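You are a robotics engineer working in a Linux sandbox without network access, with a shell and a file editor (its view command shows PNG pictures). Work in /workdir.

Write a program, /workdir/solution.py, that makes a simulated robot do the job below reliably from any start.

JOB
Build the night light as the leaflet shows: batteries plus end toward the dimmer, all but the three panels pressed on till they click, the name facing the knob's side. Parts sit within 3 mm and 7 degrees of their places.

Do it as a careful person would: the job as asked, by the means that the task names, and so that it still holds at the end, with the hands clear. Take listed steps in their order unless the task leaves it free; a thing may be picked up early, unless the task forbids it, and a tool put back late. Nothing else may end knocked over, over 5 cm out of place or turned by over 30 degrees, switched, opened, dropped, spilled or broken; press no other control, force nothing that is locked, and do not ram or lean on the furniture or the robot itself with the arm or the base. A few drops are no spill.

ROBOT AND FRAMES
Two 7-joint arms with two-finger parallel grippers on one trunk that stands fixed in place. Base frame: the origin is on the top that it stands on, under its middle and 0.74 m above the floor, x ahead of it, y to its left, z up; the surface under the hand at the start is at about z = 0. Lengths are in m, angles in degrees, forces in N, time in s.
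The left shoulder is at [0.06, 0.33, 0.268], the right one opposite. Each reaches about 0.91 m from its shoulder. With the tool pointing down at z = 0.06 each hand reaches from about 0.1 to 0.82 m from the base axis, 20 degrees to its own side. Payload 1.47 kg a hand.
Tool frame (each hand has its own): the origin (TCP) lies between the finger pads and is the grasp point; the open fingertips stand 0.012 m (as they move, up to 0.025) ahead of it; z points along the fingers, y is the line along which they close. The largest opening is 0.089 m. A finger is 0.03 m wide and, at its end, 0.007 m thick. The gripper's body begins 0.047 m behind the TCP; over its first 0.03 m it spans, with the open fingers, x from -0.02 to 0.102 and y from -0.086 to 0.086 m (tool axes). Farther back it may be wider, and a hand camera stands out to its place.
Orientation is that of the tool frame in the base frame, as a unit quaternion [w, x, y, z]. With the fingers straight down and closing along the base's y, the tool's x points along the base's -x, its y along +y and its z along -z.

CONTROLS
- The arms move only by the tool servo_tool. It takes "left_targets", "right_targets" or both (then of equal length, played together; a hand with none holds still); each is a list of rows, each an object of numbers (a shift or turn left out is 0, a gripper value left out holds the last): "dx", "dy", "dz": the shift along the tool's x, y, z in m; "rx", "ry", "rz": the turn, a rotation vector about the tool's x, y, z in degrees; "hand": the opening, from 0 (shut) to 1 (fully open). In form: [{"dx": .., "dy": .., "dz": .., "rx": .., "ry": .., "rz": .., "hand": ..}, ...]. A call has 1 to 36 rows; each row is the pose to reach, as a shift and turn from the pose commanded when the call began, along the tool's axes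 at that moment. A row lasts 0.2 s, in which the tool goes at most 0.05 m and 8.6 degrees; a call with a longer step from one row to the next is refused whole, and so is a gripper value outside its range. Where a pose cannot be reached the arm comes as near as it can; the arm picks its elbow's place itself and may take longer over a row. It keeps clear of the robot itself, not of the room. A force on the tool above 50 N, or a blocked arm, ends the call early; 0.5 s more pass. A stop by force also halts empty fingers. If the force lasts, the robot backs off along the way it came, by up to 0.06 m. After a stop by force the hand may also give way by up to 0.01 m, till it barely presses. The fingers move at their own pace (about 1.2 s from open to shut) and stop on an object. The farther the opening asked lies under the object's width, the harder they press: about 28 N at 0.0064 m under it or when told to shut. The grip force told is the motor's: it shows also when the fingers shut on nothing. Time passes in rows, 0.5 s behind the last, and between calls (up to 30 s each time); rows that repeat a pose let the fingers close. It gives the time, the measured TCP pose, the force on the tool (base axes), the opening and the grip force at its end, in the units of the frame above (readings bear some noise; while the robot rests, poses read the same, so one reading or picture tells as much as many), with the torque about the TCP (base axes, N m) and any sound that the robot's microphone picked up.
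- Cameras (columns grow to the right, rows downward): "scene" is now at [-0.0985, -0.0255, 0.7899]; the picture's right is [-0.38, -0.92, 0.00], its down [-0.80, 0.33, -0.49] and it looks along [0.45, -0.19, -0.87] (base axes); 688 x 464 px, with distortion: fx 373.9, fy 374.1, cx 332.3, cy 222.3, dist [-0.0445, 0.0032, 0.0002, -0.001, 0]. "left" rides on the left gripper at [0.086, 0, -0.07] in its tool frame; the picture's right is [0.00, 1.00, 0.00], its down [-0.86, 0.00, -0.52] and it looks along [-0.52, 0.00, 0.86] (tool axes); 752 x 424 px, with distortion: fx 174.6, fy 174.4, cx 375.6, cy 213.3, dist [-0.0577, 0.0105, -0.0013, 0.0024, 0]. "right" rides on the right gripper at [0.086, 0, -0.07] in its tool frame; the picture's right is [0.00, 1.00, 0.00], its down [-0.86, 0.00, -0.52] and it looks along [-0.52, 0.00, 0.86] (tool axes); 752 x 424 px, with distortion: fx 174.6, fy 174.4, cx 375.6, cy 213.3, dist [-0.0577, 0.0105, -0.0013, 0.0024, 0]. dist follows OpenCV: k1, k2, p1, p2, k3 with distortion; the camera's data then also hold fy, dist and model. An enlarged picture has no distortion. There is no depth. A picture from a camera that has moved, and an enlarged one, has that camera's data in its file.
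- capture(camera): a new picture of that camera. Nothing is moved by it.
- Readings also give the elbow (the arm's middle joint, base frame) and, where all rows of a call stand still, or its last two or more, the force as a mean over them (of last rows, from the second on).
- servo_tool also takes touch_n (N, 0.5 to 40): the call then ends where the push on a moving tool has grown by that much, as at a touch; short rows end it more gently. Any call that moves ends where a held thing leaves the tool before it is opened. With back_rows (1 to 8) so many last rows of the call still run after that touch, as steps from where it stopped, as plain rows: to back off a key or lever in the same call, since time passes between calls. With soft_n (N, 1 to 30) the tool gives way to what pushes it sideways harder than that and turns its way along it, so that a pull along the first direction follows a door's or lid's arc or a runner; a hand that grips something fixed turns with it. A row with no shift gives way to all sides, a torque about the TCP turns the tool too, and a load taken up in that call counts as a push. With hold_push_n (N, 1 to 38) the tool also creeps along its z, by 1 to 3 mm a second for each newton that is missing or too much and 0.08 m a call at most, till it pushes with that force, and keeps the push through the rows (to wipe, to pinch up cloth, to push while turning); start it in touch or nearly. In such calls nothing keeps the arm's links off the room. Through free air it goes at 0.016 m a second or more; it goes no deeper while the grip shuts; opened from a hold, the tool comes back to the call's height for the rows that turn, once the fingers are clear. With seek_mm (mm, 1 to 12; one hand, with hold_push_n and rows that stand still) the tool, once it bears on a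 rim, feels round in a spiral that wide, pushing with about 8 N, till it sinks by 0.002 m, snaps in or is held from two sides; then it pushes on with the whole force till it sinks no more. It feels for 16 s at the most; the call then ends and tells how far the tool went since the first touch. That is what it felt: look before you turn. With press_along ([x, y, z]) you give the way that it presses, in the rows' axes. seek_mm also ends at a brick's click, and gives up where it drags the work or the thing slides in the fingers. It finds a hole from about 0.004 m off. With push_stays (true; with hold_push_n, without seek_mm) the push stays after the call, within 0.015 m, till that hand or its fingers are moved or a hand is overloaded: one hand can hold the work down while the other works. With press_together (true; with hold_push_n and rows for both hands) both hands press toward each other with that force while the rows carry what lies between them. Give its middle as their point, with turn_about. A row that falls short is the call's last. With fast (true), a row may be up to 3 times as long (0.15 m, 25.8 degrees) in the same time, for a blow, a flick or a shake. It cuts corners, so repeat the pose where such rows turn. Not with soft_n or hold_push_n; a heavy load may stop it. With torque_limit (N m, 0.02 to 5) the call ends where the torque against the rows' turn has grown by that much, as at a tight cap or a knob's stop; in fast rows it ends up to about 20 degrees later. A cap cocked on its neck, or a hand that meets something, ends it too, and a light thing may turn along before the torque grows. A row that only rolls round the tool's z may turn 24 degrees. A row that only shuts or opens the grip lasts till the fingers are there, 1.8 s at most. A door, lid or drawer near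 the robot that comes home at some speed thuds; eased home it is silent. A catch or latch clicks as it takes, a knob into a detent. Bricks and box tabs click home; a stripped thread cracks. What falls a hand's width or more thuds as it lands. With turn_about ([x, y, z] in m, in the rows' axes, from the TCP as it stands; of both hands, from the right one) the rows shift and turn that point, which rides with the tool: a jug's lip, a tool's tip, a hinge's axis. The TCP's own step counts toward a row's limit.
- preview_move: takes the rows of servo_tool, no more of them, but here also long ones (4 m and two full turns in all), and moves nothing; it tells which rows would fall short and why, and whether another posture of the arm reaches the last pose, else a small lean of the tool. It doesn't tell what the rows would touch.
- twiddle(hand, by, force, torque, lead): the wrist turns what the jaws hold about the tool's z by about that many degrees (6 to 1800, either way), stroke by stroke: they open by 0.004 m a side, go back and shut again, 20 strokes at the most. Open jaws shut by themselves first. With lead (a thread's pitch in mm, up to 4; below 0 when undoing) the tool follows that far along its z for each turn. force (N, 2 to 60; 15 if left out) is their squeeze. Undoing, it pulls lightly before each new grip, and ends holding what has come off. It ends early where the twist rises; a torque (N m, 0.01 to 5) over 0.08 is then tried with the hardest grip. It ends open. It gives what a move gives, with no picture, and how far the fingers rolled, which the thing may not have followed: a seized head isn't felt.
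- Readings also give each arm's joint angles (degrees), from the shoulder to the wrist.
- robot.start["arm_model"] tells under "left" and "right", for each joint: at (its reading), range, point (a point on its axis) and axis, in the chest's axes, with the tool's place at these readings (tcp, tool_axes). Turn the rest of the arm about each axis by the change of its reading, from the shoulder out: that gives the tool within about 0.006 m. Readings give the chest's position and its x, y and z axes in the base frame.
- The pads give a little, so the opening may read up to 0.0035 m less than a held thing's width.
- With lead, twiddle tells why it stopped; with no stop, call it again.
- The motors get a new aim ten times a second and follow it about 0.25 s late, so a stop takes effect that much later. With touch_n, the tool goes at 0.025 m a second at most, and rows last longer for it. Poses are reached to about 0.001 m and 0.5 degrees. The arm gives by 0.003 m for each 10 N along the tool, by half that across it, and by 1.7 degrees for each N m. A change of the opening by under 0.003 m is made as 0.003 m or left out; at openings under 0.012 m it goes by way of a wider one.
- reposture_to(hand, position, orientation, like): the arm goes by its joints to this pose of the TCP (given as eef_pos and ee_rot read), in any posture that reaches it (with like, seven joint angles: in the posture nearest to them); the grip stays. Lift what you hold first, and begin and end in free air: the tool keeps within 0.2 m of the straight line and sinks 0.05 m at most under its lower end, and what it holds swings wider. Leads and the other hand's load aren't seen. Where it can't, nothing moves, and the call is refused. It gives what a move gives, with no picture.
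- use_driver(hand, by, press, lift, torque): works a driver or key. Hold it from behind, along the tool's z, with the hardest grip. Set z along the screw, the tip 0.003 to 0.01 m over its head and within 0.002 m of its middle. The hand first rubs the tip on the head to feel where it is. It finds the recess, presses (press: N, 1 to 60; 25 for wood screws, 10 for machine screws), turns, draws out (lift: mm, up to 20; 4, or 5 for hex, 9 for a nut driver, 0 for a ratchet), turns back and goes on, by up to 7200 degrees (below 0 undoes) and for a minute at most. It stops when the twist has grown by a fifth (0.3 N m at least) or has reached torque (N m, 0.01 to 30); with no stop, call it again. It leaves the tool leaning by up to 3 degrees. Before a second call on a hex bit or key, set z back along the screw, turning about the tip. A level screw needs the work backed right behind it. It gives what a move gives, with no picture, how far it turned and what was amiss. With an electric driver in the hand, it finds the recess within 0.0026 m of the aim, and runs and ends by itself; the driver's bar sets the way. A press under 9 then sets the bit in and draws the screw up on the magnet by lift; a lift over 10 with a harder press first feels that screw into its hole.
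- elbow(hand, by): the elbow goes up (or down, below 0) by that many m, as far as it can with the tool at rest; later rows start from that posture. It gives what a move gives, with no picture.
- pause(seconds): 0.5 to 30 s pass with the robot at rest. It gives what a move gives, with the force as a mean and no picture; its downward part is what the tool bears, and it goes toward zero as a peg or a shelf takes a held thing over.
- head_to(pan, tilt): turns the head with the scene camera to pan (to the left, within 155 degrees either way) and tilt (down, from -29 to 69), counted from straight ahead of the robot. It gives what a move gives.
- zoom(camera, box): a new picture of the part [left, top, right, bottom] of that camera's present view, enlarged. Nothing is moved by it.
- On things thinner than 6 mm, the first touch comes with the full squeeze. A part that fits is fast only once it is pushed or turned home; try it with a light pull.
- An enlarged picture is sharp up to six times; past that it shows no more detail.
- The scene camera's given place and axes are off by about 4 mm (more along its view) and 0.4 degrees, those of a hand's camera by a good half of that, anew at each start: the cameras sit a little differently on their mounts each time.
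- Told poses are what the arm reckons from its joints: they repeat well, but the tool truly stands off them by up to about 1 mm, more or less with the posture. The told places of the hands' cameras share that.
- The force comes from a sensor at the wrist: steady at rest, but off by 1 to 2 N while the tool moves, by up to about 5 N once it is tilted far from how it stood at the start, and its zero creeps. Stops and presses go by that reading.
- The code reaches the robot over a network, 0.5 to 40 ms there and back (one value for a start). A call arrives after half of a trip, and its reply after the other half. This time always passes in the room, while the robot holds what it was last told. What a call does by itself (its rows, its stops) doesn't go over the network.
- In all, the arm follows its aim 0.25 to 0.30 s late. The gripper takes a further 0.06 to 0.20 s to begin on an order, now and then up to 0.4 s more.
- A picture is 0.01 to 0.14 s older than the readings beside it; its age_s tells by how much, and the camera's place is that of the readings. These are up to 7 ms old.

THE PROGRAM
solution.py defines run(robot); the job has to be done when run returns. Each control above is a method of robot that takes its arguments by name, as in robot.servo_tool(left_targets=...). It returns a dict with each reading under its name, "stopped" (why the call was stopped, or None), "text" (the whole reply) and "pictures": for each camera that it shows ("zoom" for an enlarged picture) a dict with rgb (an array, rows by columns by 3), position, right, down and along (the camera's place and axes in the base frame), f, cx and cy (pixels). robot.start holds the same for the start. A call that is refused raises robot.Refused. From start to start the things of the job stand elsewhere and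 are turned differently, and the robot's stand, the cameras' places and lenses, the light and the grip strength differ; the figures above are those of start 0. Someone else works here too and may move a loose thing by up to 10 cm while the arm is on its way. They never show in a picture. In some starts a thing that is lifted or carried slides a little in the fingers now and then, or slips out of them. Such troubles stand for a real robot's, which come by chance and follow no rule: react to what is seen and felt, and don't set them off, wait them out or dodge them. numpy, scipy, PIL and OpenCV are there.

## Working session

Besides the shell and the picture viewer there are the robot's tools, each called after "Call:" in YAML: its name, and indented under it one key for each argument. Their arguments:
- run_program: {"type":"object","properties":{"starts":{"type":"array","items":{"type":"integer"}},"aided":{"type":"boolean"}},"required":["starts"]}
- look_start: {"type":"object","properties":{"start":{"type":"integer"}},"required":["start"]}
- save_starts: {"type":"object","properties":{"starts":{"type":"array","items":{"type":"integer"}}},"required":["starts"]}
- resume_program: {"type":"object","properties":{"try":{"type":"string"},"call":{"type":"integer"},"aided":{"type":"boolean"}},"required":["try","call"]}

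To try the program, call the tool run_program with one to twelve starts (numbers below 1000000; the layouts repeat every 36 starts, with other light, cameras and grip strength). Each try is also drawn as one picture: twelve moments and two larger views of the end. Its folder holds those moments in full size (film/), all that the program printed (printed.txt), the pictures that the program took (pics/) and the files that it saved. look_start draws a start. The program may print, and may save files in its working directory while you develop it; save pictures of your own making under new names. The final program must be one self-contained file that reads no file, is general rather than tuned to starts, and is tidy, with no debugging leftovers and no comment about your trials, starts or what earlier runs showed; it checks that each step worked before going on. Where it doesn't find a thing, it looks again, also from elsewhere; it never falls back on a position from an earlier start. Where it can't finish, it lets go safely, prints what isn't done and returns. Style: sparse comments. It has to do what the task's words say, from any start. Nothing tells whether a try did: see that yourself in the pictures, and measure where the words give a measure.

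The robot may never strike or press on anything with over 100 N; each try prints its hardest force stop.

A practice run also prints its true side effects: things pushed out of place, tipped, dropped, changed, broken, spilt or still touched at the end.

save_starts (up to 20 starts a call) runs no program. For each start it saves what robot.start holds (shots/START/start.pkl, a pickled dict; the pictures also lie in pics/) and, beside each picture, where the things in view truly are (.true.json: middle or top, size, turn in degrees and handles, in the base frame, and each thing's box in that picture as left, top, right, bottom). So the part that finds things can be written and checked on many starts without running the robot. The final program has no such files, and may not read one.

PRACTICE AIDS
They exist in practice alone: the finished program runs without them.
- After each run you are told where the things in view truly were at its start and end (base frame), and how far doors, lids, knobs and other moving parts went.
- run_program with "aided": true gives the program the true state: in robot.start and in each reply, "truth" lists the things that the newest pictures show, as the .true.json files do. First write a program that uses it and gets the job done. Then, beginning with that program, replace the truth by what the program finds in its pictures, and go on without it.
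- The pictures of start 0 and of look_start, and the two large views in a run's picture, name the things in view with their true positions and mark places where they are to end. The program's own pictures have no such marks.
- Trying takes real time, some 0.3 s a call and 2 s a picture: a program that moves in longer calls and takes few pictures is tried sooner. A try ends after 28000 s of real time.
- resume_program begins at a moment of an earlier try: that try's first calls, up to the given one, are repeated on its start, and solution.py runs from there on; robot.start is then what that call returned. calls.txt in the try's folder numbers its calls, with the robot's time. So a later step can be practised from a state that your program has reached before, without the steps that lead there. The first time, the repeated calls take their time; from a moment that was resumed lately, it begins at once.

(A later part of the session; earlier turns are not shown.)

```bash
cd /workdir && cat src/f_body.py src/g_search.py src/h_eyes.py src/i_plans.py
```

```text
# ---------------------------------------------------------------- moving and taking pictures

ROW_KEYS = ("dx", "dy", "dz", "rx", "ry", "rz")
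FULL_OPENING = 0.089
UP = np.array([0.0, 0.0, 1.0])


class Trouble(Exception):
    """A step did not go as it should."""


def camera_pose(picture):
    axes = np.c_[picture["right"], picture["down"], picture["along"]]
    return frame(picture["position"], Rotation.from_matrix(axes).as_matrix())


class Body:
    """The robot's controls. Every reading is passed on to the room."""

    def __init__(self, robot):
        start = robot.start
        self.robot = robot
        self.room = Room({hand: Arm(start["arm_model"][hand], np.array(start["chest position"])) for hand in HANDS})
        self.tool, self.force, self.clicks, self.at_rest = {}, {}, 0, True
        self.read(start)

    def read(self, reply):
        for hand in HANDS:
            w, *xyz = reply[f"{hand}_ee_rot"]
            self.tool[hand] = frame(reply[f"{hand}_eef_pos"], Rotation.from_quat([*xyz, w]).as_matrix())
            self.force[hand] = np.array(reply[f"{hand}_ft_force"])
            self.room.posture[hand] = np.radians(reply[f"{hand}_joint angles"])
            self.room.opening[hand] = reply[f"{hand}_opening"]

    def call(self, control, **arguments):
        try:
            reply = getattr(self.robot, control)(**arguments)
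        except self.robot.Refused as refusal:
            raise Trouble(f"{control} was refused: {refusal}") from None
        heard = str(reply.get("heard", ""))
        self.clicks += "snap" in heard or "click" in heard
        if "left_eef_pos" in reply:
            self.read(reply)
            self.at_rest = control == "pause"
        return reply

    def shift(self, hand, change, step=0.03, touch=None):
        """Moves the tool straight by change, given in its own frame. True if a touch ended the move."""
        total = untwist(change)
        total[3:] = np.degrees(total[3:])
        count = int(max(np.linalg.norm(total[:3]) / step, np.linalg.norm(total[3:]) / 7) + 1)
        if count > 36:
            half = twist(untwist(change) / 2)
            return self.shift(hand, half, step, touch) or self.shift(hand, inv(half) @ change, step, touch)
        rows = [dict(zip(ROW_KEYS, map(float, total * (i + 1) / count))) for i in range(count)]
        reply = self.call("servo_tool", **{f"{hand}_targets": rows}, **({"touch_n": touch} if touch else {}))
        if "out of reach" in reply["text"]:
            raise Trouble(f"the {hand} hand fell short")
        if reply["stopped"] and not (touch and "as was asked" in reply["stopped"]):
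            raise Trouble(reply["stopped"])
        return bool(reply["stopped"])

    def slide(self, hand, target, step=0.03, touch=None):
        return self.shift(hand, inv(self.tool[hand]) @ target, step, touch)

    def nudge(self, hand, offset, step=0.03, touch=None):
        return self.shift(hand, frame(offset @ self.tool[hand][:3, :3]), step, touch)

    def grip(self, hand, opening):
        row = {"hand": float(min(opening / FULL_OPENING, 1.0))}
        self.call("servo_tool", **{f"{hand}_targets": [row]})
        return self.room.opening[hand]

    def travel(self, hand, goal):
        """Takes the arm to a posture by a free way; one that can't be reached is not planned again."""
        if self.room.apart(hand, goal, self.room.posture[hand]) < 0.004:
            return
        self.room.barred[hand].append(goal)
        way = self.room.way(hand, goal)
        if way is None:
            raise Trouble(f"the {hand} arm has no free way")
        for node in way:
            start = self.room.posture[hand]
            for q in np.linspace(start, node, int(np.abs(node - start)[:6].max() / 1.0) + 2)[1:]:
                tool = self.room.arms[hand].tool_at(q)[0]
                x, y, z, w = Rotation.from_matrix(tool[:3, :3]).as_quat().tolist()
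                reply = self.call("reposture_to", hand=hand, position=tool[:3, 3].tolist(),
                                  orientation=[w, x, y, z], like=np.degrees(q).tolist())
                if reply["stopped"]:
                    raise Trouble(reply["stopped"])
                if self.room.apart(hand, q, self.room.posture[hand]) > 0.04:
                    log('   posture', hand, np.degrees(start).round(), np.degrees(q).round(), np.degrees(self.room.posture[hand]).round())
                if self.room.apart(hand, q, self.room.posture[hand]) > 0.08:
                    raise Trouble(f"the {hand} arm took another posture")
        self.room.barred[hand].pop()

    def picture(self, control, **arguments):
        if not self.at_rest:
            self.call("pause", seconds=0.5)
        return self.call(control, **arguments)["pictures"]


# ---------------------------------------------------------------- finding things in pictures

def marks(kind, inside, outside, place=np.eye(4)):
    """Points in mm that should, and that should not, look like kind; each set weighs one in all."""
    return [(kind, point, sign / len(points)) for points, sign in ((inside, 1), (outside, -1))
            for point in apply(place, np.reshape(points, (-1, 3)) * MM)]


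def patch(kind, length, width, z, x=0.0, y=0.0, rim=7.0):
    along = x + np.linspace(-1, 1, int(length / 25) + 3) * (length / 2 - 4)
    across = y + np.linspace(-1, 1, int(width / 20) + 1 + (width > 20)) * (width / 2 - 4) * (width > 20)
    outside = [(a, y + side * (width / 2 + rim), z) for a in along for side in (-1, 1)]
    outside += [(x + side * (length / 2 + rim), b, z) for b in across for side in (-1, 1)] * 2
    return marks(kind, [(a, b, z) for a in along for b in across], outside)


def on_face(points):
    return [(u, v, 0) for u, v in points]


def leaflet_marks():
    blank = on_face([(-150, 235), (-150, 160), (-50, 160), (50, 160), (150, 155), (145, 110), (145, 30), (50, 22),
                     (-185, 105), (-115, 95), (90, 115), (50, 240), (140, 245)])
    wood = on_face([(120, 215), (145, 210), (170, 203), (115, 68), (140, 66), (165, 66), (20, 68), (45, 62),
                    (70, 54), (-180, 45), (-150, 28), (-125, 40)])
    black = on_face([(-180, 201), (-165, 198), (-150, 194), (-138, 189), (-120, 186)])
    sky = on_face([(-48, 94), (-55, 80), (53, 102), (53, 85)])
    found = marks("wood", wood, blank, SHEET) * 2 + marks("black", black, blank, SHEET) + marks("sky", sky, blank, SHEET)
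    return [(kind, point, weight / 4) for kind, point, weight in found]


def panel_marks(kind, height, radius):
    inside = [(0, 20), (0, 34), *circle(0, height, 0.45 * radius, 5, 90)]
    outside = [(-radius - 6, 20), (radius + 6, 20), *circle(0, height, radius + 7, 5, -20, 220)]
    return marks(kind, on_face(inside), on_face(outside), UPRIGHT)


MARKS = {
    "base": patch("black", 196, 58, 8), "cover": patch("wood", 196, 58, 34, rim=12),
    "stand": patch("wood", 260, 50, 14, rim=10), "board": patch("wood", 90, 100, 6),
    **dict.fromkeys(CELLS, patch("cell", 34.6, 14, 8, x=-7.1, rim=5)),
    "strip": marks("led", [(14 * i, 0, 13.6) for i in range(-5, 6)],
                   [(14 * i, y, 13.6) for i, y in ((-6, 0), (6, 0), *itertools.product((-4, 0, 4), (-1, 1)))
                    for y in [12 * y]]),
    "star": panel_marks("pink", 56, 22), "moon": panel_marks("yellow", 59, 23), "name": panel_marks("sky", 74, 36),
    "leaflet": leaflet_marks(),
}


def candidates(views, name, area, rest=np.eye(4), yaws=range(0, 360, 5), count=4):
    """The likeliest poses, with their merits, of a thing that rests somewhere in area (x0, x1, y0, y1)."""
    step = 0.004 if name == "leaflet" else 0.002
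    probes = [(kind, apply(rest, point), weight) for kind, point, weight in MARKS[name]]
    pad = int(max(np.hypot(*point[:2]) for _, point, _ in probes) / step) + 2
    xs, ys = np.arange(area[0], area[1], step), np.arange(area[2], area[3], step)
    grid = np.stack(np.meshgrid(np.arange(-pad, len(xs) + pad) * step + xs[0],
                                np.arange(-pad, len(ys) + pad) * step + ys[0], [0.0], indexing="ij"), -1)[:, :, 0]

    @functools.cache
    def level(kind, z):
        total, seen = 0.0, 1e-6
        for view in views:
            pixels = view.pixels(grid + z * UP)
            clear = view.sample(pixels, view.clear)
            total, seen = total + clear * view.sample(pixels, view.likeness[kind]), seen + clear
        return cv2.dilate(total / seen, None, iterations=int(kind == "led"))

    best, best_yaw = np.full((len(xs), len(ys)), -1.0), np.zeros((len(xs), len(ys)))
    for yaw in yaws:
        merit, spin = np.zeros(best.shape, np.float32), turn("z", yaw)
        for kind, point, weight in probes:
            i, j = pad + np.round((spin @ point)[:2] / step).astype(int)
            merit += np.float32(weight) * level(kind, round(point[2] / step) * step)[i:i + len(xs), j:j + len(ys)]
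        merit = cv2.GaussianBlur(merit, (0, 0), 1.0)
        best_yaw[merit > best] = yaw
        best = np.maximum(best, merit)
    found = []
    for _ in range(count):
        i, j = np.unravel_index(best.argmax(), best.shape)
        found.append((best[i, j], flat(xs[i], ys[j], 0, best_yaw[i, j]) @ rest))
        best[max(i - 10, 0):i + 11, max(j - 10, 0):j + 11] = -1
    return found


def specks(views, area):
    """Where small dark things stand by themselves in area, with how nearly each is as wide as the knob."""
    for view in views:
        _, _, boxes, middles = cv2.connectedComponentsWithStats(np.uint8(view.likeness["black"] > 0.5))
        rays = view.rays(middles)
        reaches = (view.eye[2] - 0.005) / np.maximum(-rays[:, 2], 0.01)
        points = view.eye + reaches[:, None] * rays + 0.005 * rays * (1, 1, 0)
        widths = boxes[:, 2:4].max(1) * reaches * (rays @ view.pose[:3, 2]) / view.focal
        for (x, y, _), width, shown in zip(points, widths, view.shows(middles)):
            if shown and 0.012 < width < 0.045 and area[0] < x < area[1] and area[2] < y < area[3]:
                yield 1 - abs(width - 0.023) / 0.03, flat(x, y)


def find_table(views, step=0.005, reach=1.4):
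    """The pose of the table top's middle, from where its four edges show. Its x points to the back wall."""
    offsets = np.arange(-reach, reach, step)
    grid = np.stack(np.meshgrid(offsets, offsets, [0.0], indexing="ij"), -1)[:, :, 0]
    slopes, seen = 0.0, 0.3
    for view in views:
        pixels = view.pixels(grid)
        light = cv2.GaussianBlur(np.log(view.sample(pixels, view.smooth).sum(-1) + 60), (0, 0), 1.0)
        clear = cv2.erode(np.float32(view.shows(pixels)), np.ones((7, 7)))[..., None]
        slope = np.stack(np.gradient(light), -1)
        slopes, seen = slopes + clear * slope / (np.linalg.norm(slope, axis=-1, keepdims=True) + 0.02), seen + clear
    slopes, (deep, wide) = np.float32(slopes / seen), np.round(TABLE_SIZE / 2 / step).astype(int)
    options = []
    for yaw in np.arange(-60, 60.1, 1.0):
        spin = turn("z", yaw)
        rows, columns = np.moveaxis(np.float32((grid @ spin.T + reach)[..., :2] / step), -1, 0)
        ahead, left = np.moveaxis(cv2.remap(slopes, columns, rows, cv2.INTER_LINEAR) @ spin[:2, :2], -1, 0)
        ahead, left = cv2.blur(ahead, (2 * wide + 1, 1)), cv2.blur(left, (1, 2 * deep + 1))
        merit = np.roll(ahead, deep, 0) - np.roll(ahead, -deep, 0) + np.roll(left, wide, 1) - np.roll(left, -wide, 1)
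        merit[np.any(np.abs(grid[..., :2]) > TABLE_SIZE / 2, -1)] = -1
        options.append((merit.max(), frame(spin @ grid.reshape(-1, 3)[merit.argmax()], spin)))
    return max(options, key=lambda option: option[0])[1]


WORK_AREA = (-0.08, 0.64, -0.7, 0.64)


def corners_of(name, pose, margin=0.0):
    signs = np.array(list(itertools.product((-1, 1), repeat=3)))
    return np.vstack([apply(pose @ place, signs * (half + margin)) for place, half in BULK[name]])


class Eyes:
    """Takes pictures as views, with the robot itself masked out."""

    def __init__(self, body):
        self.body, self.room = body, body.room
        self.lens = body.robot.start["pictures"]
        self.head = camera_pose(self.lens["scene"])
        self.mount = {hand: inv(body.tool[hand]) @ camera_pose(self.lens[hand]) for hand in HANDS}
        self.calibrated = set()

    def pose(self, camera):
        return self.body.tool[camera] @ self.mount[camera] if camera in HANDS else self.head

    def view(self, camera, picture, fingers=False):
        rgb, focal, centre = picture["rgb"], picture["f"], (picture["cx"], picture["cy"])
        if "dist" in picture:
            lens = np.array([[focal, 0, centre[0]], [0, focal, centre[1]], [0, 0, 1]])
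            rgb = cv2.undistort(rgb, lens, np.asarray(picture["dist"], float))
        view = View(rgb.astype(np.float32), self.pose(camera), focal, centre)
        view.rough = camera not in HANDS
        view.clear *= cv2.erode(np.uint8(cv2.blur(rgb.max(2), (3, 3)) > 0), np.ones((7, 7)))
        balls = [MAST_BALLS[:-2]]
        for hand in HANDS:
            standing = self.room.standing(hand, load=False)
            balls.append(standing[:np.sum(self.room.arms[hand].ball_link < 5)] if hand == camera else standing)
        if not fingers:
            view.hide_balls(np.vstack(balls))
        if camera in HANDS and not fingers:
            view.hide_solids(hand_solids(self.room.opening[camera]), self.body.tool[camera])
        return view

    def whole(self, camera):
        picture = self.body.picture("capture", camera=camera)[camera]
        if camera not in HANDS:
            self.head = camera_pose(picture)
        return self.view(camera, picture)

    def zoom_on(self, camera, points, fingers=False):
        lens = self.lens[camera]
        local = apply(inv(self.pose(camera)), points)
        xy = np.clip(local[:, :2] / np.maximum(local[:, 2:], 1e-3), -2, 2)
        squares, (k1, k2) = dots(xy, xy)[:, None], lens["dist"][:2]
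        pixels = xy * (1 + k1 * squares + k2 * squares ** 2) * lens["f"] + (lens["cx"], lens["cy"])
        size = np.array(lens["rgb"].shape[1::-1])
        low, high = np.clip([pixels.min(0), pixels.max(0)], 0, size)
        half = np.maximum((high - low) / 2, size / 12)
        middle = np.clip((low + high) / 2, half, size - half)
        box = np.round([*(middle - half), *(middle + half)]).astype(int).tolist()
        self.last = self.view(camera, self.body.picture("zoom", camera=camera, box=box)["zoom"], fingers)
        return self.last

    def overview(self, pan=0, tilt=66):
        """The work area through the scene camera, in six enlarged parts."""
        self.body.call("head_to", pan=pan, tilt=tilt)
        self.whole("scene")
        xs, ys = np.linspace(*WORK_AREA[:2], 3), np.linspace(*WORK_AREA[2:], 4)
        return [self.zoom_on("scene", list(itertools.product(xs[i:i + 2], ys[j:j + 2], (0.0, 0.06))))
                for i in range(2) for j in range(3)]

    def calibrate(self, hand):
        """Finds how the hand's camera sits from how it sees the open fingers."""
        opening, tool = self.room.opening[hand], self.body.tool[hand]
        solids = finger_solids(opening)
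        reach = opening / 2 + 0.022
        view = self.zoom_on(hand, apply(tool, list(itertools.product((-0.022, 0.022), (-reach, reach), (-0.02, 0.02)))), True)
        fit = fit_pose([view], solids, tool, spread((3, 3, 3), (0.25, 0.25, 0.25)), (6, 4, 2, 1, 0.6))
        if fit.score > 0.6:
            self.mount[hand] = inv(fit.pose) @ view.pose
            self.calibrated.add(hand)
        return fit


# ---------------------------------------------------------------- choosing grasps

# In mm: width between the pads, openings to come and to let go with, height of the fingertips on the part,
# how far over its seat it first meets the night light, and how far at most it rests if it went in right.
Handling = namedtuple("Handling", "width entry release tips meets rests")
HANDLING = {
    **dict.fromkeys(CELLS, Handling(14, 26, 20, 4, 9.5, 8)), "strip": Handling(14, 28, 19, 7.7, 5.5, 3.4),
    "cover": Handling(58, 76, 70, 18, 5, 2.9), "knob": Handling(21, 36, 29, 4, 7, 5.3),
    "star": Handling(4, 20, 14, 51, 12, 9), "name": Handling(4, 20, 14, 78, 12, 9), "moon": Handling(4, 20, 14, 52, 12, 9),
}
# In mm: how high up a fallen panel is taken by its edges, and its width there.
EDGE_HOLDS = {"star": (44, 28), "moon": (59, 45.7), "name": (78, 71.4)}
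Grasp = namedtuple("Grasp", "cost pose width entry release")
Put = namedtuple("Put", "merit column twin")
Plan = namedtuple("Plan", "merit grasp column")


def top_grasps(name):
    part = HANDLING[name]
    offsets = {"strip": (0, 25, -25, 50, -50), "cover": (0, 30, -30, 60, -60)}.get(name, (0,))
    tilts = (0,) if name in CELLS else (0, 15, -15, 30, -30)
    rolls = (0, 12, -12, 24, -24) if name in CELLS else (0,)
    yaws = range(0, 360, 30) if name == "knob" else (0, 180)
    for offset, yaw, tilt, roll in itertools.product(offsets, yaws, tilts, rolls):
        tips = part.tips + (13 * np.sin(np.radians(abs(tilt))) if name in ("strip", "knob") else 0)
        axis = 7 if name in CELLS else tips
        pivot = pointing_down((offset * MM, 0, axis * MM), yaw) @ frame(rotation=turn("y", tilt) @ turn("x", roll))
        cost = (abs(offset) / 15 + abs(tilt) / (2 if name == "strip" else 5) + abs(roll) / 4) * MM
        yield Grasp(cost, pivot @ frame((0, 0, (axis - tips) * MM - tip_lead(part.width * MM))), *np.multiply(part[:3], MM))


def corner_grasps(name, pose):
    """Slanted grasps across a fallen part's x, by the fingers' corners, so that a quarter turn stands it up."""
    up = 1 if pose[2, 1] > 0 else -1
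    tilts = (45, 35, 55, 135, 125) if name == "knob" else (45, 35, 55, 70, 90)
    for tilt, camera_side in itertools.product(tilts, (1, -1)):
        if name == "knob":
            reach = 1 + 29 * np.sin(np.radians(tilt))
            depth, height, width = 10.3, reach if tilt < 90 else 17 - reach, 21.3
        else:
            depth, (height, width) = 2.2, EDGE_HOLDS[name]
        spin = turn("x", -up * tilt) @ turn("z", -90 * up * camera_side) @ DOWN
        corner = (14.3 * MM * (-camera_side if tilt <= 90 else camera_side), 0, tip_lead(width * MM) - 0.9 * MM)
        tool = frame(np.array([0, -up * depth, height]) * MM, spin) @ frame(np.negative(corner))
        yield Grasp(abs(tilt % 90.1 - 45) / 8 * MM, tool, *np.array([width, width + 12, width + 7]) * MM)


def grasps(name, pose):
    """Ways to hold a part that lies like that, cheapest first. Their poses are the tool's in the part's frame."""
    toppled = pose[2, 2] < 0.8 and name in (*PANELS, "knob")
    return sorted(corner_grasps(name, pose) if toppled else top_grasps(name), key=lambda grasp: grasp.cost)


def twins(name, pose):
    """The poses in which a part looks and works the same."""
    if name in CELLS:
        return [pose @ LYING @ flat(0, 0, 0, roll) @ inv(LYING) for roll in range(-24, 25, 12)]
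    return [pose @ flat(0, 0, 0, yaw) for yaw in range(0, 360, {"knob": 30, "strip": 180}.get(name, 360))]


def climb(name, pose):
    """How far a part has to be raised from there to travel."""
    return max(TRAVEL_HEIGHT - corners_of(name, pose)[:, 2].min(), 0.04)


def best_of(options):
    return max(filter(None, options), key=lambda option: option[0], default=None)


class Planner:
    def __init__(self, room):
        self.room = room

    def column(self, name, pose, hand, grasp, opening, touching):
        tool = pose @ grasp.pose
        if tool[2, 2] > -0.5:
            return None
        with self.room.without(name):
            return self.room.column(hand, tool, climb(name, pose), opening, (name, inv(grasp.pose)), touching)

    def to_pick(self, name, pose, hand, grasp):
        on_base = np.all(np.abs(apply(inv(self.room.poses["base"]), pose[:3, 3])[:2]) < (0.098, 0.029))
        touching = self.room.built if on_base and pose[2, 2] > 0.8 else [holder_of(name, pose)]
        return self.column(name, pose, hand, grasp, grasp.entry, touching)

    def to_put(self, name, pose, hand, grasp):
        """The best column for putting the part there with level jaws, and the twin pose that goes with it."""
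        columns = [(self.column(name, twin, hand, grasp, grasp.release, self.room.built), inv(pose) @ twin)
                   for twin in twins(name, pose) if abs((twin @ grasp.pose)[2, 1]) < 0.1]
        return best_of(Put(column.merit, column, twin) for column, twin in columns if column)

    def to_carry(self, name, start, goal):
        best = None
        for grasp in grasps(name, start):
            if best and best.merit > ENOUGH_ROOM - 0.005 - grasp.cost:
                break
            for hand in HANDS:
                pick = self.to_pick(name, start, hand, grasp)
                put = pick and (not best or pick.merit - grasp.cost > best.merit) and self.to_put(name, goal, hand, grasp)
                best = best_of([best, put and Plan(min(pick.merit, put.merit) - grasp.cost, grasp, pick)])
        return best

    def free_places(self, name, pose):
        """Free places on the table for a part that is now turned like pose, the roomiest first."""
        flat_down = tipped(90 if pose[2, 1] > 0 else -90, 2)
        rests = [flat_down] if name in PANELS else [np.eye(4), tipped(90, 11)] if name == "knob" else [np.eye(4)]
        balls = balls_round(name)
        for rest in rests:
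            places = np.array([flat(x, y, 0, yaw) @ rest for x in np.arange(0.2, 0.46, 0.04)
                               for y in np.arange(-0.42, 0.3, 0.04) for yaw in range(0, 360, 30)])
            with self.room.without(name):
                gaps = box_gaps(np.array([apply(place, balls[:, :3]) for place in places]), balls[:, 3], self.room.boxes())
            merits = np.minimum(gaps, 0.06) - 0.05 * np.linalg.norm(places[:, :2, 3] - (0.3, 0), axis=1)
            yield from (places[i] for i in np.argsort(-merits)[:280:7] if gaps[i] > 0.015)

    def stopovers(self, name, pose):
        """Free places from which the part can be carried to its seat."""
        return (place for place in self.free_places(name, pose) if self.to_carry(name, place, self.room.seat(name)))

    def to_fetch(self, name):
        """A plan to carry the part to its seat, or else to a stopover."""
        start = self.room.poses[name]
        goals = itertools.chain([self.room.seat(name)], self.stopovers(name, start))
        return next(filter(None, (self.to_carry(name, start, goal) for goal in goals)), None)

    def to_press(self, name):
        """A plan for pressing on the part's top with the shut fingertips."""
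        top, seat, best = 2 * BULK[name][0][1][2], self.room.seat(name), None
        for roll in (0, 12, -12, 24, -24):
            cost = abs(roll) / 3 * MM
            if best and best.merit > ENOUGH_ROOM - 0.005 - cost:
                break
            for yaw, hand in itertools.product(range(0, 360, 30 if name in ("knob", "cover") else 180), HANDS):
                edge = pointing_down((0, 0, top), yaw) @ frame(rotation=turn("x", roll))
                tool = edge @ frame((0, -0.006 * np.sign(roll), -tip_lead(0)))
                column = self.room.column(hand, seat @ tool, climb(name, seat) - top, 0.0, touching=self.room.built)
                best = best_of([best, column and Plan(column.merit - cost, Grasp(cost, tool, 0, 0, 0), column)])
        return best
```

```bash
cd /workdir && cat src/j_finder.py
```

```text
# ---------------------------------------------------------------- keeping track of the things

class Lost(Trouble):
    def __init__(self, name):
        super().__init__(f"the {name} is not where it was")
        self.name = name


def area_round(pose, reach):
    return pose[0, 3] - reach, pose[0, 3] + reach, pose[1, 3] - reach, pose[1, 3] + reach


def levelled(pose, z=None):
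    return flat(*pose[:2, 3], pose[2, 3] if z is None else z, yaw_of(pose))


def turned_round(name, pose):
    middle = np.mean([point for _, point, weight in MARKS[name] if weight > 0], 0)
    return pose @ flat(2 * middle[0], 0, 0, 180)


def colours_on(views, pose, points):
    return np.vstack([view.colours_at(apply(pose, np.array(points) * MM)) for view in views])


def shows_print(views, pose):
    """Whether the side of the name panel that these views see bears the name."""
    blue = colours_on(views, pose @ UPRIGHT, on_face(itertools.product(range(-26, 27), range(24, 56))))[:, 2]
    return len(blue) < 300 or np.percentile(blue, 8) < 0.72 * np.percentile(blue, 75)


def plus_sign(views, pose):
    """How red the reddest spots are where a battery in this pose has its plus signs."""
    points = [(x, y, 7 + z) for x in np.arange(12, 23.1, 0.5) for y, z in circle(0, 0, 7, 25, 10, 160)]
    red, green, blue = colours_on(views, pose, points).T
    redness = np.minimum(red - green, red - 2 * green + blue) / (red + green + blue + 30)
    return np.percentile(redness, 93) if len(redness) > 100 else 0.05


class Finder:
    GOOD = 0.68

    def __init__(self, eyes):
        self.eyes, self.body, self.room = eyes, eyes.body, eyes.room

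    def riders(self, name):
        return [rider for rider in self.room.built if rider != name] if name == self.room.anchor else []

    def fit(self, views, name, guess, freedom, reaches):
        solids = SOLIDS[name] + [solid.moved(inv(SEATS[name]) @ SEATS[rider], edges=False)
                                 for rider in self.riders(name) for solid in SOLIDS[rider]]
        return fit_pose(views, solids, guess, freedom, reaches, self.around(guess, [name, *self.riders(name)]))

    def around(self, pose, without):
        """The solids and poses of the other things nearby, held or not."""
        poses = dict(self.room.poses)
        poses.update({load[0]: self.body.tool[hand] @ load[1] for hand, load in self.room.load.items() if load})
        return [(SOLIDS[name], at) for name, at in poses.items()
                if name not in without and np.linalg.norm(at[:3, 3] - pose[:3, 3]) < 0.3]

    def height_of(self, name):
        if name in self.room.built:
            return SEATS[name][2, 3]
        return 6 * MM if name in CELLS else 5 * MM if name in PANELS else 0.0

    def recognise(self, views, name, area, yaws=range(0, 360, 5), last=None):
        """The pose in which the thing best fits these views, or None."""
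        height, options = self.height_of(name), []
        twin = [pose for n, pose in self.room.poses.items() if n != name and SOLIDS[n] is SOLIDS[name]]
        if name == "knob":
            found = sorted(specks(views, area), key=lambda option: -option[0])[:20]
        else:
            found = candidates(views, name, area, frame(height * UP), yaws)
        starts = [guess for merit, guess in found if merit > 0.25]
        starts += [turned_round(name, start) for start in starts if name in ("base", "cover", *CELLS)]
        starts += [levelled(start, 0) for start in starts if name in CELLS]
        # The length of a long thing tells how far off it is, which the scene camera needs.
        freedom = spread((6, 6, 4 if BULK[name][0][1][0] > 0.04 else 0.05), (0.1, 0.1, 8))
        for start in starts + ([] if last is None else [last]):
            fit = self.fit(views, name, start, freedom, (8, 5, 3, 1.5, 1))
            if name in CELLS and plus_sign(views, fit.pose) < plus_sign(views, turned_round(name, fit.pose)):
                fit = self.fit(views, name, turned_round(name, fit.pose), freedom, (3, 1.5, 1))
            taken = any(gap_between(fit.pose, pose)[0] < 0.018 for pose in twin)
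            if fit.score > self.GOOD and fit.count >= 12 and not taken:
                options.append((fit.score * fit.count ** 0.1, fit.pose, fit))
        best = best_of(options)
        log('   recognise', name, len(starts), sorted({f'{o[2].score:.2f}/{o[2].count}' for o in options})[::-1], name in CELLS and best and [round(float(plus_sign(views, p)), 2) for p in (best[1], turned_round(name, best[1]))] or '', level=2)
        return best and levelled(best[1], 0 if name in CELLS and best[1][2, 3] < 3 * MM else height)

    def facing(self, views, name, pose):
        """A panel's pose with its printed side toward -y; only the name tells its sides apart."""
        if name not in PANELS:
            return pose
        if name in self.room.poses and abs(self.room.poses[name][:3, 1] @ pose[:3, 1]) > 0.9:
            right = self.room.poses[name][:3, 1] @ pose[:3, 1] > 0
        else:
            right = (apply(inv(pose), views[0].eye)[1] < 0) == (name != "name" or shows_print(views, pose))
        return pose if right else pose @ flat(0, 0, 0, 180)

    def take_stock(self, views, names):
        """Notes those of the things that these views show, and returns the rest."""
        def hide(name):
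            for view in views:
                view.hide_solids(SOLIDS[name], self.room.poses[name])

        hide("leaflet")
        missing = []
        for name in names:
            if name == "knob":
                for known in self.room.poses:
                    hide(known)
            pose = None
            if name in PANELS and "stand" in self.room.poses:
                pose = self.recognise(views, name, area_round(self.room.poses["stand"], 0.14), [yaw_of(self.room.poses["stand"])])
            pose = self.recognise(views, name, WORK_AREA) if pose is None else pose
            if pose is None:
                missing.append(name)
            else:
                self.room.note(name, self.facing(views, name, pose))
                report('stock', self, name)
        return missing

    def spot(self, hand, name):
        """Finds the thing under the hand, and returns the view. If it has moved far, notes where to and raises."""
        last = self.room.poses[name]
        for reach, yaws in ((0.02, yaw_of(last) + np.arange(-8, 9, 4)), (0.13, range(0, 360, 5))):
            view = self.eyes.zoom_on(hand, corners_of(name, last, np.array([reach, reach, 0.005])))
            pose = self.recognise([view], name, area_round(last, reach + 0.005), yaws, last)
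            if pose is not None:
                height = pose[2, 3]
                pose = min(twins(name, self.facing([view], name, pose)), key=lambda twin: gap_between(twin, last)[1])
                pose = levelled(pose, height) if name != "knob" else flat(*pose[:3, 3], yaw_of(last))
                self.room.note(name, pose)
                report('spot', self, name)
                shift, spin = gap_between(last, pose)
                if shift > 0.025 or spin > 10:
                    raise Trouble(f"the {name} has moved")
                return view
        raise Lost(name)

    def measure(self, views, name, freedom, reaches=(4, 2.5, 1.5, 0.8)):
        fit = self.fit(views, name, self.room.poses[name], freedom, reaches)
        log('   measure', name, round(fit.score, 2), fit.count, untwist(inv(self.room.poses[name]) @ fit.pose) * [1e3, 1e3, 1e3, 57.3, 57.3, 57.3])
        if fit.score < self.GOOD or fit.count < 12:
            raise Trouble(f"the {name} is not seen well from near")
        return fit.pose

    def measure_lying(self, views, name):
        """Notes where a loose thing lies from two views, which also tell if it lies at another height."""
        spin = 0.01 if name == "knob" else 3
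        pose = self.measure(views, name, spread((4, 4, 4), (0.3, 0.3, spin)), (6, 4, 2, 1))
        if abs(pose[2, 3] - self.room.poses[name][2, 3]) < 2.5 * MM:
            self.room.note(name, levelled(pose, self.room.poses[name][2, 3]))
            pose = self.measure(views, name, spread((2, 2, 0.1), (0.3, 0.3, spin)), (2, 1))
        self.room.note(name, levelled(pose))

    def measure_load(self, hand, view=None):
        """Finds how the part lies between the fingers."""
        (name, load), tool = self.room.load[hand], self.body.tool[hand]
        freedom, reaches = ((1.5, 0.2, 0.7), (0.3, 1.5, 0.3)), (3, 1.5, 0.8)
        if view is None:
            view = self.eyes.zoom_on(hand, corners_of(name, tool @ load, 0.008))
            freedom, reaches = ((3, 0.25, 1), (0.4, 3, 0.4)), (8, 5, 3, 1.5, 0.8)
        solids = [solid.moved(load, solid.kind != KIND["hole"]) for solid in SOLIDS[name]]
        fit = fit_pose([view], solids, tool, spread(*freedom), reaches, self.around(tool, [name]))
        log('   load', name, round(fit.score, 2), fit.count, untwist(inv(tool) @ fit.pose) * [1e3, 1e3, 1e3, 57.3, 57.3, 57.3])
        if fit.score > 0.5 and fit.count >= 8:
            self.room.load[hand] = name, inv(tool) @ fit.pose @ load
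        report('load', self, name, hand)
```

```bash
cd /workdir && cat src/k_job.py; cat exp/dbg.py
```

```text
# ---------------------------------------------------------------- the job

ORDER = (*CELLS, "strip", "cover", "knob", "star", "moon", "name")
THINGS = ("base", "stand", "board", "cover", "strip", *PANELS, *CELLS, "knob")
GIVE = 0.5 * MM
# Where a hand may look from: x, y toward its own side, and the way that its camera faces.
VANTAGES = ((0.3, 0.56, 180), (0.3, 0.08, 180), (0.3, 0.4, 0), (0.28, 0.05, 0), (0.36, 0.3, 180))


class Job:
    def __init__(self, robot):
        self.body = Body(robot)
        self.room, self.eyes = self.body.room, Eyes(self.body)
        self.finder, self.planner = Finder(self.eyes), Planner(self.room)
        self.done, self.clicks_before = [], {}

    # ---- getting about

    def park(self, hand):
        standing = self.room.standing(other(hand))
        self.body.travel(hand, self.room.rest_for(hand, standing)[0])

    def go(self, column):
        partner = other(column.hand)
        if self.room.way(partner, column.partner) is None:
            self.park(column.hand)
        self.body.travel(partner, column.partner)
        self.body.travel(column.hand, column.posture)
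        if column.hand not in self.eyes.calibrated and not self.room.load[column.hand]:
            self.eyes.calibrate(column.hand)

    def guarded(self, hand, target):
        if self.body.slide(hand, target, touch=7):
            raise Trouble(f"the {hand} hand met something")

    def step_aside(self, hand, reaches, low=0.0):
        """Moves sideways for a better view, where the hand can also go lower; returns the step and that depth."""
        tool = self.body.tool[hand]
        for depth, reach in itertools.product((low, low / 2, 0), reaches):
            steps = [side * reach * tool[:3, 1] for side in (-1, 1)]
            gaps = [self.room.straight(hand, frame(step) @ tool, frame(step - depth * UP) @ tool) for step in steps]
            if max(gaps) > LEAST_ROOM:
                step = steps[np.argmax(gaps)]
                self.guarded(hand, frame(step) @ tool)
                return step, depth
        return np.zeros(3), 0.0

    def rise(self, hand):
        """Straight up to the travel height, and clear of what stands near."""
        lowest = np.min(self.room.standing(hand)[len(self.room.arms[hand].ball_link):] @ (0, 0, 1, -1))
        tops = [corners_of(name, pose)[:, 2].max() + 0.02 for name, pose in self.room.poses.items()
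                if name in PANELS and np.linalg.norm((pose - self.body.tool[hand])[:2, 3]) < 0.09]
        height = max([TRAVEL_HEIGHT, *tops]) - lowest
        if height > 0.008:
            self.body.nudge(hand, height * UP)

    # ---- finding

    def survey(self):
        views = [self.eyes.view(camera, picture) for camera, picture in self.eyes.lens.items()]
        self.room.poses["table"] = find_table(views)
        self.room.poses["leaflet"] = candidates(views, "leaflet", (0.25, 0.85, -0.6, 0.6), yaws=range(-150, -25, 2))[0][1]
        for hand in HANDS:
            self.park(hand)
            self.body.grip(hand, FULL_OPENING)
            self.eyes.calibrate(hand)
        self.search(THINGS)

    def search(self, names):
        """Looks for things with the scene camera, then with the hands' cameras."""
        free = [hand for hand in HANDS if not self.room.load[hand]]
        for name in names:
            for gone in (name, *self.finder.riders(name)):
                self.room.poses.pop(gone, None)
        for hand in free:
            self.park(hand)
        missing = self.finder.take_stock(self.eyes.overview(), names)
        for (x, y, yaw), hand in itertools.product(VANTAGES, reversed(free)):
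            if not set(missing) & {"base", *ORDER}:
                return
            tool = pointing_down((x, y * np.sign(self.room.arms[hand].shoulder[1]), 0.27), yaw)
            column = self.room.column(hand, tool, 0, FULL_OPENING)
            if column:
                self.body.grip(hand, FULL_OPENING)
                self.go(column)
                ground = apply(tool, list(itertools.product((-0.25, 0.12), (-0.25, 0.25), [0.27])))
                missing = self.finder.take_stock([self.eyes.zoom_on(hand, ground)], missing)
        if set(missing) & {"base", *ORDER}:
            raise Trouble(f"not found: {', '.join(missing)}")

    # ---- handling

    def holds(self, hand, name):
        return abs(self.room.opening[hand] - HANDLING[name].width * MM) < 2.5 * MM

    def pick(self, name, plan):
        hand, part, grasp = plan.pick.hand, HANDLING[name], plan.grasp
        self.body.grip(hand, part.entry * MM)
        self.go(plan.pick)
        if name in PANELS:
            self.step_aside(hand, (0.085, 0.06))
        views = [self.finder.spot(hand, name)]
        self.body.slide(hand, raised(self.room.poses[name] @ grasp, climb(self.room.poses[name])))
        self.guarded(hand, raised(self.room.poses[name] @ grasp, 2 * BULK[name][0][1][2] + (18 - part.tips) * MM))
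        views.append(self.eyes.zoom_on(hand, corners_of(name, self.room.poses[name], 0.008)))
        self.finder.measure_lying(views, name)
        report('near', self, name)
        for height in (0.008, 0.003, 0.0):
            self.guarded(hand, raised(self.room.poses[name] @ grasp, height))
        self.body.grip(hand, 0)
        log('   grip', self.room.opening[hand])
        if not self.holds(hand, name):
            self.body.grip(hand, part.entry * MM)
            raise Trouble(f"the fingers missed the {name}")
        slack = untwist(inv(self.body.tool[hand]) @ self.room.poses.pop(name) @ grasp) * (1, 0, 1, 0, 1, 0)
        self.room.load[hand] = name, twist(slack) @ inv(grasp)
        self.body.nudge(hand, 0.016 * UP, step=0.008)
        self.rise(hand)

    def bear_down(self, hand, aim, force, depth, till_click=False):
        """Lowers the tool in steps, by depth at most, till it pushes with force. Returns how low it got, and eases off."""
        start, zero, clicks = self.body.tool[hand][2, 3], self.body.force[hand], self.body.clicks
        # The arm gives askew, so a straight push has to be aimed a little toward its shoulder.
        inward = unit((self.room.arms[hand].shoulder - self.body.tool[hand][:3, 3]) * (1, 1, 0))
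        strain, felt = np.zeros(3), np.zeros(3)
        for _ in range(24):
            if felt[2] < 2:
                step, strain = -2.2 * MM * UP, np.zeros(3)
            else:
                step = min(force + 1.5 - felt[2], 7) * GIVE * (0.4 * inward - UP)
            if np.linalg.norm(felt) < 1.3:
                step[:2] += 0.7 * (aim - self.body.tool[hand])[:2, 3]
            elif np.linalg.norm(felt[:2]) > 1.2:
                step[:2] += GIVE / 2 * felt[:2]
            self.body.nudge(hand, step)
            strain, felt = strain + step, self.body.force[hand] - zero
            log('     down', np.round((self.body.tool[hand] - aim)[:3, 3] @ levelled(aim)[:3, :3] * 1e3, 1), np.round(felt @ levelled(aim)[:3, :3], 1), self.body.clicks, level=1.5)
            if felt[2] >= force or start - self.body.tool[hand][2, 3] > depth or (till_click and self.body.clicks > clicks):
                break
        lowest = self.body.tool[hand]
        if felt[2] > 2:
            self.body.nudge(hand, -strain * min(1, felt[2] * GIVE / -strain[2]), step=0.006)
        return lowest, felt[2] > 2

    def insert(self, hand, target):
        """Lowers the held part to the tool pose target; true if it went in."""
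        name = self.room.load[hand][0]
        part = HANDLING[name]
        for height in (12, 7, 3.5):
            self.guarded(hand, raised(target, (part.meets + height) * MM))
        log('   aim error', untwist(inv(target) @ self.body.tool[hand]) * [1e3, 1e3, 1e3, 57.3, 57.3, 57.3])
        report('aimed', self, name, hand)
        lowest, bears = self.bear_down(hand, target, 6, (part.meets + 6.5) * MM)
        log('   rests at', round((lowest[2, 3] - target[2, 3]) * 1e3, 1), bears)
        if not bears:
            raise Trouble(f"nothing is under the {name}")
        return lowest[2, 3] - target[2, 3] < part.rests * MM

    def let_go(self, hand):
        name, load = self.room.load[hand]
        self.room.load[hand], self.room.poses[name] = None, levelled(self.body.tool[hand] @ load)
        self.body.grip(hand, HANDLING[name].release * MM)
        self.body.nudge(hand, 0.012 * UP, step=0.006)
        self.rise(hand)

    def place(self, name, hand):
        part, anchor = HANDLING[name], self.room.anchor
        self.finder.measure_load(hand)
        found = self.planner.to_put(name, self.room.seat(name), hand, inv(self.room.load[hand][1]))
        if not found:
            return self.set_aside(name, hand)
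        _, column, twin = found

        def target():
            return self.room.seat(name) @ twin @ inv(self.room.load[hand][1])

        self.go(column)
        step, near = np.zeros(3), (part.meets + 20) * MM
        if name == "cover":
            step, depth = self.step_aside(hand, (0.105, 0.085), TRAVEL_HEIGHT - 0.064)
            near = climb(self.room.seat(name)) - depth
        self.finder.spot(hand, anchor)
        self.room.note(anchor, levelled(self.finder.measure([self.eyes.last], anchor, spread((2, 2, 1), (0.3, 0.3, 1)))))
        self.clicks_before[name] = self.body.clicks
        for miss in ((0, 0), (0, 0), (0, 0.7), (0, -0.7), (0.9, 0), (-0.9, 0)):
            if not any(miss) and (name != "cover" or step.any()):
                self.guarded(hand, frame(step + near * UP) @ target())
                self.look_close(hand, name)
                step, near = np.zeros(3), near if name != "cover" else (part.meets + 20) * MM
                if name == "cover":
                    self.guarded(hand, raised(target(), self.body.tool[hand][2, 3] - target()[2, 3]))
            if self.insert(hand, frame(self.room.seat(name)[:3, :2] @ miss * MM) @ target()):
                self.let_go(hand)
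                self.room.built.append(name)
                self.room.poses[name] = self.room.seat(name)
                report('released', self, name)
                return
            self.body.nudge(hand, 0.012 * UP)
        raise Trouble(f"the {name} does not go in")

    def look_close(self, hand, name):
        anchor, seat = self.room.anchor, self.room.seat(name)
        points = np.vstack([corners_of(anchor, self.room.poses[anchor], 0.004),
                            corners_of(name, self.body.tool[hand] @ self.room.load[hand][1], 0.004)])
        reach = 0.1 if name in ("cover", "strip") else 0.055
        view = self.eyes.zoom_on(hand, apply(seat, np.clip(apply(inv(seat), points), (-reach, -1, -1), (reach, 1, 1))))
        self.finder.measure_load(hand, view)
        self.room.note(anchor, levelled(self.finder.measure([view], anchor, spread((1.5, 1.5, 0.5), (0.2, 0.2, 0.3)))))
        report('close', self, anchor)

    def set_aside(self, name, hand):
        """Stands the part on a free place from where it can be taken with another grasp."""
        for spot in self.planner.stopovers(name):
            found = self.planner.to_put(name, spot, hand, inv(self.room.load[hand][1]))
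            if found:
                _, column, twin = found
                target = spot @ twin @ inv(self.room.load[hand][1])
                self.go(column)
                self.guarded(hand, raised(target, 0.005))
                self.bear_down(hand, target, 3, 0.012)
                return self.let_go(hand)
        raise Trouble(f"the {name} can be put nowhere")

    def confirm(self, hand, name):
        """Sees that the part is in its seat."""
        anchor = self.room.anchor
        self.finder.spot(hand, anchor)
        if name != anchor:
            seat = self.room.seat(name)
            view = self.eyes.zoom_on(hand, corners_of(name, seat, 0.008))
            fit = self.finder.fit([view], name, raised(seat, HANDLING[name].rests * 0.6 * MM * (name not in PANELS)), spread((2, 2, 1.5), (2, 2, 2)), (4, 2.5, 1.5, 0.8))
            log('   confirm', name, round(fit.score, 2), fit.count, untwist(inv(seat) @ fit.pose) * [1e3, 1e3, 1e3, 57.3, 57.3, 57.3])
            if fit.score < 0.5:
                self.room.built.remove(name)
                raise Lost(name)

    def press(self, name):
        found = self.planner.to_press(name)
        if not found:
            raise Trouble(f"no hand reaches the {name} to press it")
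        _, column, grasp = found
        hand = column.hand
        self.go(column)
        self.confirm(hand, name)
        self.body.grip(hand, 0)
        for height in (12, 3):
            self.guarded(hand, raised(self.room.seat(name) @ grasp, (HANDLING[name].rests + height) * MM))
        lowest, bears = self.bear_down(hand, self.room.seat(name) @ grasp, 46, (HANDLING[name].rests + 6.5) * MM, till_click=True)
        log('   pressed to', round((lowest[2, 3] - (self.room.seat(name) @ grasp)[2, 3]) * 1e3, 1), bears)
        self.body.nudge(hand, 0.01 * UP)
        self.rise(hand)
        if self.body.clicks == self.clicks_before[name]:
            raise Trouble(f"the {name} has not clicked")

    def advance(self, name):
        """Takes the next step with this part."""
        holder = [hand for hand in HANDS if self.room.load[hand]]
        if holder:
            self.place(name, holder[0])
            if name in PANELS and name in self.room.built:
                self.confirm(holder[0], name)
                self.done.append(name)
        elif name in self.room.built:
            if self.body.clicks == self.clicks_before[name]:
                self.press(name)
            self.done.append(name)
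        else:
            goals = itertools.chain([self.room.seat(name)], self.planner.stopovers(name))
            plan = next(filter(None, (self.planner.to_carry(name, self.room.poses[name], goal) for goal in goals)), None)
            if not plan:
                raise Trouble(f"no grasp for the {name}")
            log('plan', name, plan.pick.hand, round(plan.merit * 1e3, 1), plan.grasp[:3, 3] * 1e3, round(lean_of(plan.grasp)))
            self.pick(name, plan)

    def recover(self, trouble):
        lost = [trouble.name] if isinstance(trouble, Lost) else []
        for hand in HANDS:
            if self.room.load[hand] and not self.holds(hand, self.room.load[hand][0]):
                lost.append(self.room.load[hand][0])
                self.room.load[hand] = None
            self.rise(hand)
        if lost:
            self.search(lost)

    def build(self):
        self.survey()
        for name in ORDER:
            troubles = 0
            while name not in self.done:
                try:
                    self.advance(name)
                except Trouble as trouble:
                    print(f"{name}: {trouble}")
                    troubles += 1
                    if troubles > 3:
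                        raise
                    self.recover(trouble)


def run(robot):
    job = Job(robot)
    try:
        job.build()
    except Trouble as trouble:
        print(f"Stopped: {trouble}.")
    finish(job)
    for hand in HANDS:
        job.park(hand)


import pickle, time
np.set_printoptions(precision=2, suppress=True, linewidth=170)
LEVEL = 2
LOG = open('log.txt', 'w'); _print = print
def print(*a):
    _print(*a); log('PRINT', *a)
NAMES={'night light base':'base','wooden cover':'cover','white light strip':'strip','dimmer knob':'knob','pink star panel':'star','yellow moon panel':'moon','blue name panel':'name','panel stand':'stand','battery board':'board','leaflet':'leaflet'}
DBG = dict(calls=0, truth={}, pics=0, t=0)
def log(*a, level=1):
    if level <= LEVEL: _print(f"[{DBG['calls']}/{DBG['pics']}]", *a, flush=True, file=LOG)
_call = Body.call
def call(self, control, **kw):
    DBG['calls'] += 1
    try: r = _call(self, control, **kw)
    except Trouble as t:
        log('REFUSED', control, kw.get('hand'), np.round(kw.get('like', 0)), {h: np.degrees(q).round() for h, q in self.room.posture.items()}, t); raise
    if r.get('heard'): log('HEARD', r['heard'])
    if r.get('stopped'): log('STOPPED', r['stopped'][:110], level=1)
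    if control in ('zoom', 'capture'):
        DBG['pics'] += 1
        if 'truth' in r: DBG['truth'] = r['truth']
    return r
Body.call = call
_view = Eyes.view
def view(self, camera, picture, fingers=False):
    v = _view(self, camera, picture, fingers)
    pickle.dump(dict(jpg=cv2.imencode('.png', np.uint8(v.rgb))[1], pose=v.pose, focal=v.focal, centre=v.centre, clear=np.packbits(v.clear > .5), camera=camera, tool=dict(self.body.tool), poses=dict(self.room.poses), load=dict(self.room.load), built=list(self.room.built), opening=dict(self.room.opening), posture=dict(self.room.posture), truth=DBG['truth']), open(f"v{DBG['pics']}.pkl", 'wb'))
    return v
Eyes.view = view
HALF = {'base': 0, 'cover': 18, 'strip': 6.8, 'knob': 8.5, 'star': 41, 'moon': 41, 'name': 55, **dict.fromkeys(CELLS, 7), 'stand': 8.5, 'board': 4.5}
def report(tag, who, name, hand=None):
    room, body = who.room, who.body
    pose = body.tool[hand] @ room.load[hand][1] if hand else room.poses[name]
    T = [t for t in DBG['truth'] if NAMES.get(t['name'], CELLS[0] if t['name'] == 'battery' else None) == (CELLS[0] if name in CELLS else name)]
    line = f'  {tag} {name} {np.round(pose[:3, 3] * 1e3, 1)} {yaw_of(pose):.1f}'
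    if T and tag not in ('aimed', 'released'):
        mid = apply(pose, [0, 0, HALF[name] * MM]); t = min(T, key=lambda t: np.linalg.norm(t['centre'] - mid))
        line += f" err {np.round((mid - t['centre']) @ levelled(pose)[:3, :3] * 1e3, 1)[:2 if name == 'base' else 3]} {wrap(yaw_of(pose) - t['yaw']):.1f} tilt {t.get('tilt')}"
    log(line, level=1 if T or tag == 'stock' else 2)
def finish(job):
    log('done', job.done)
```

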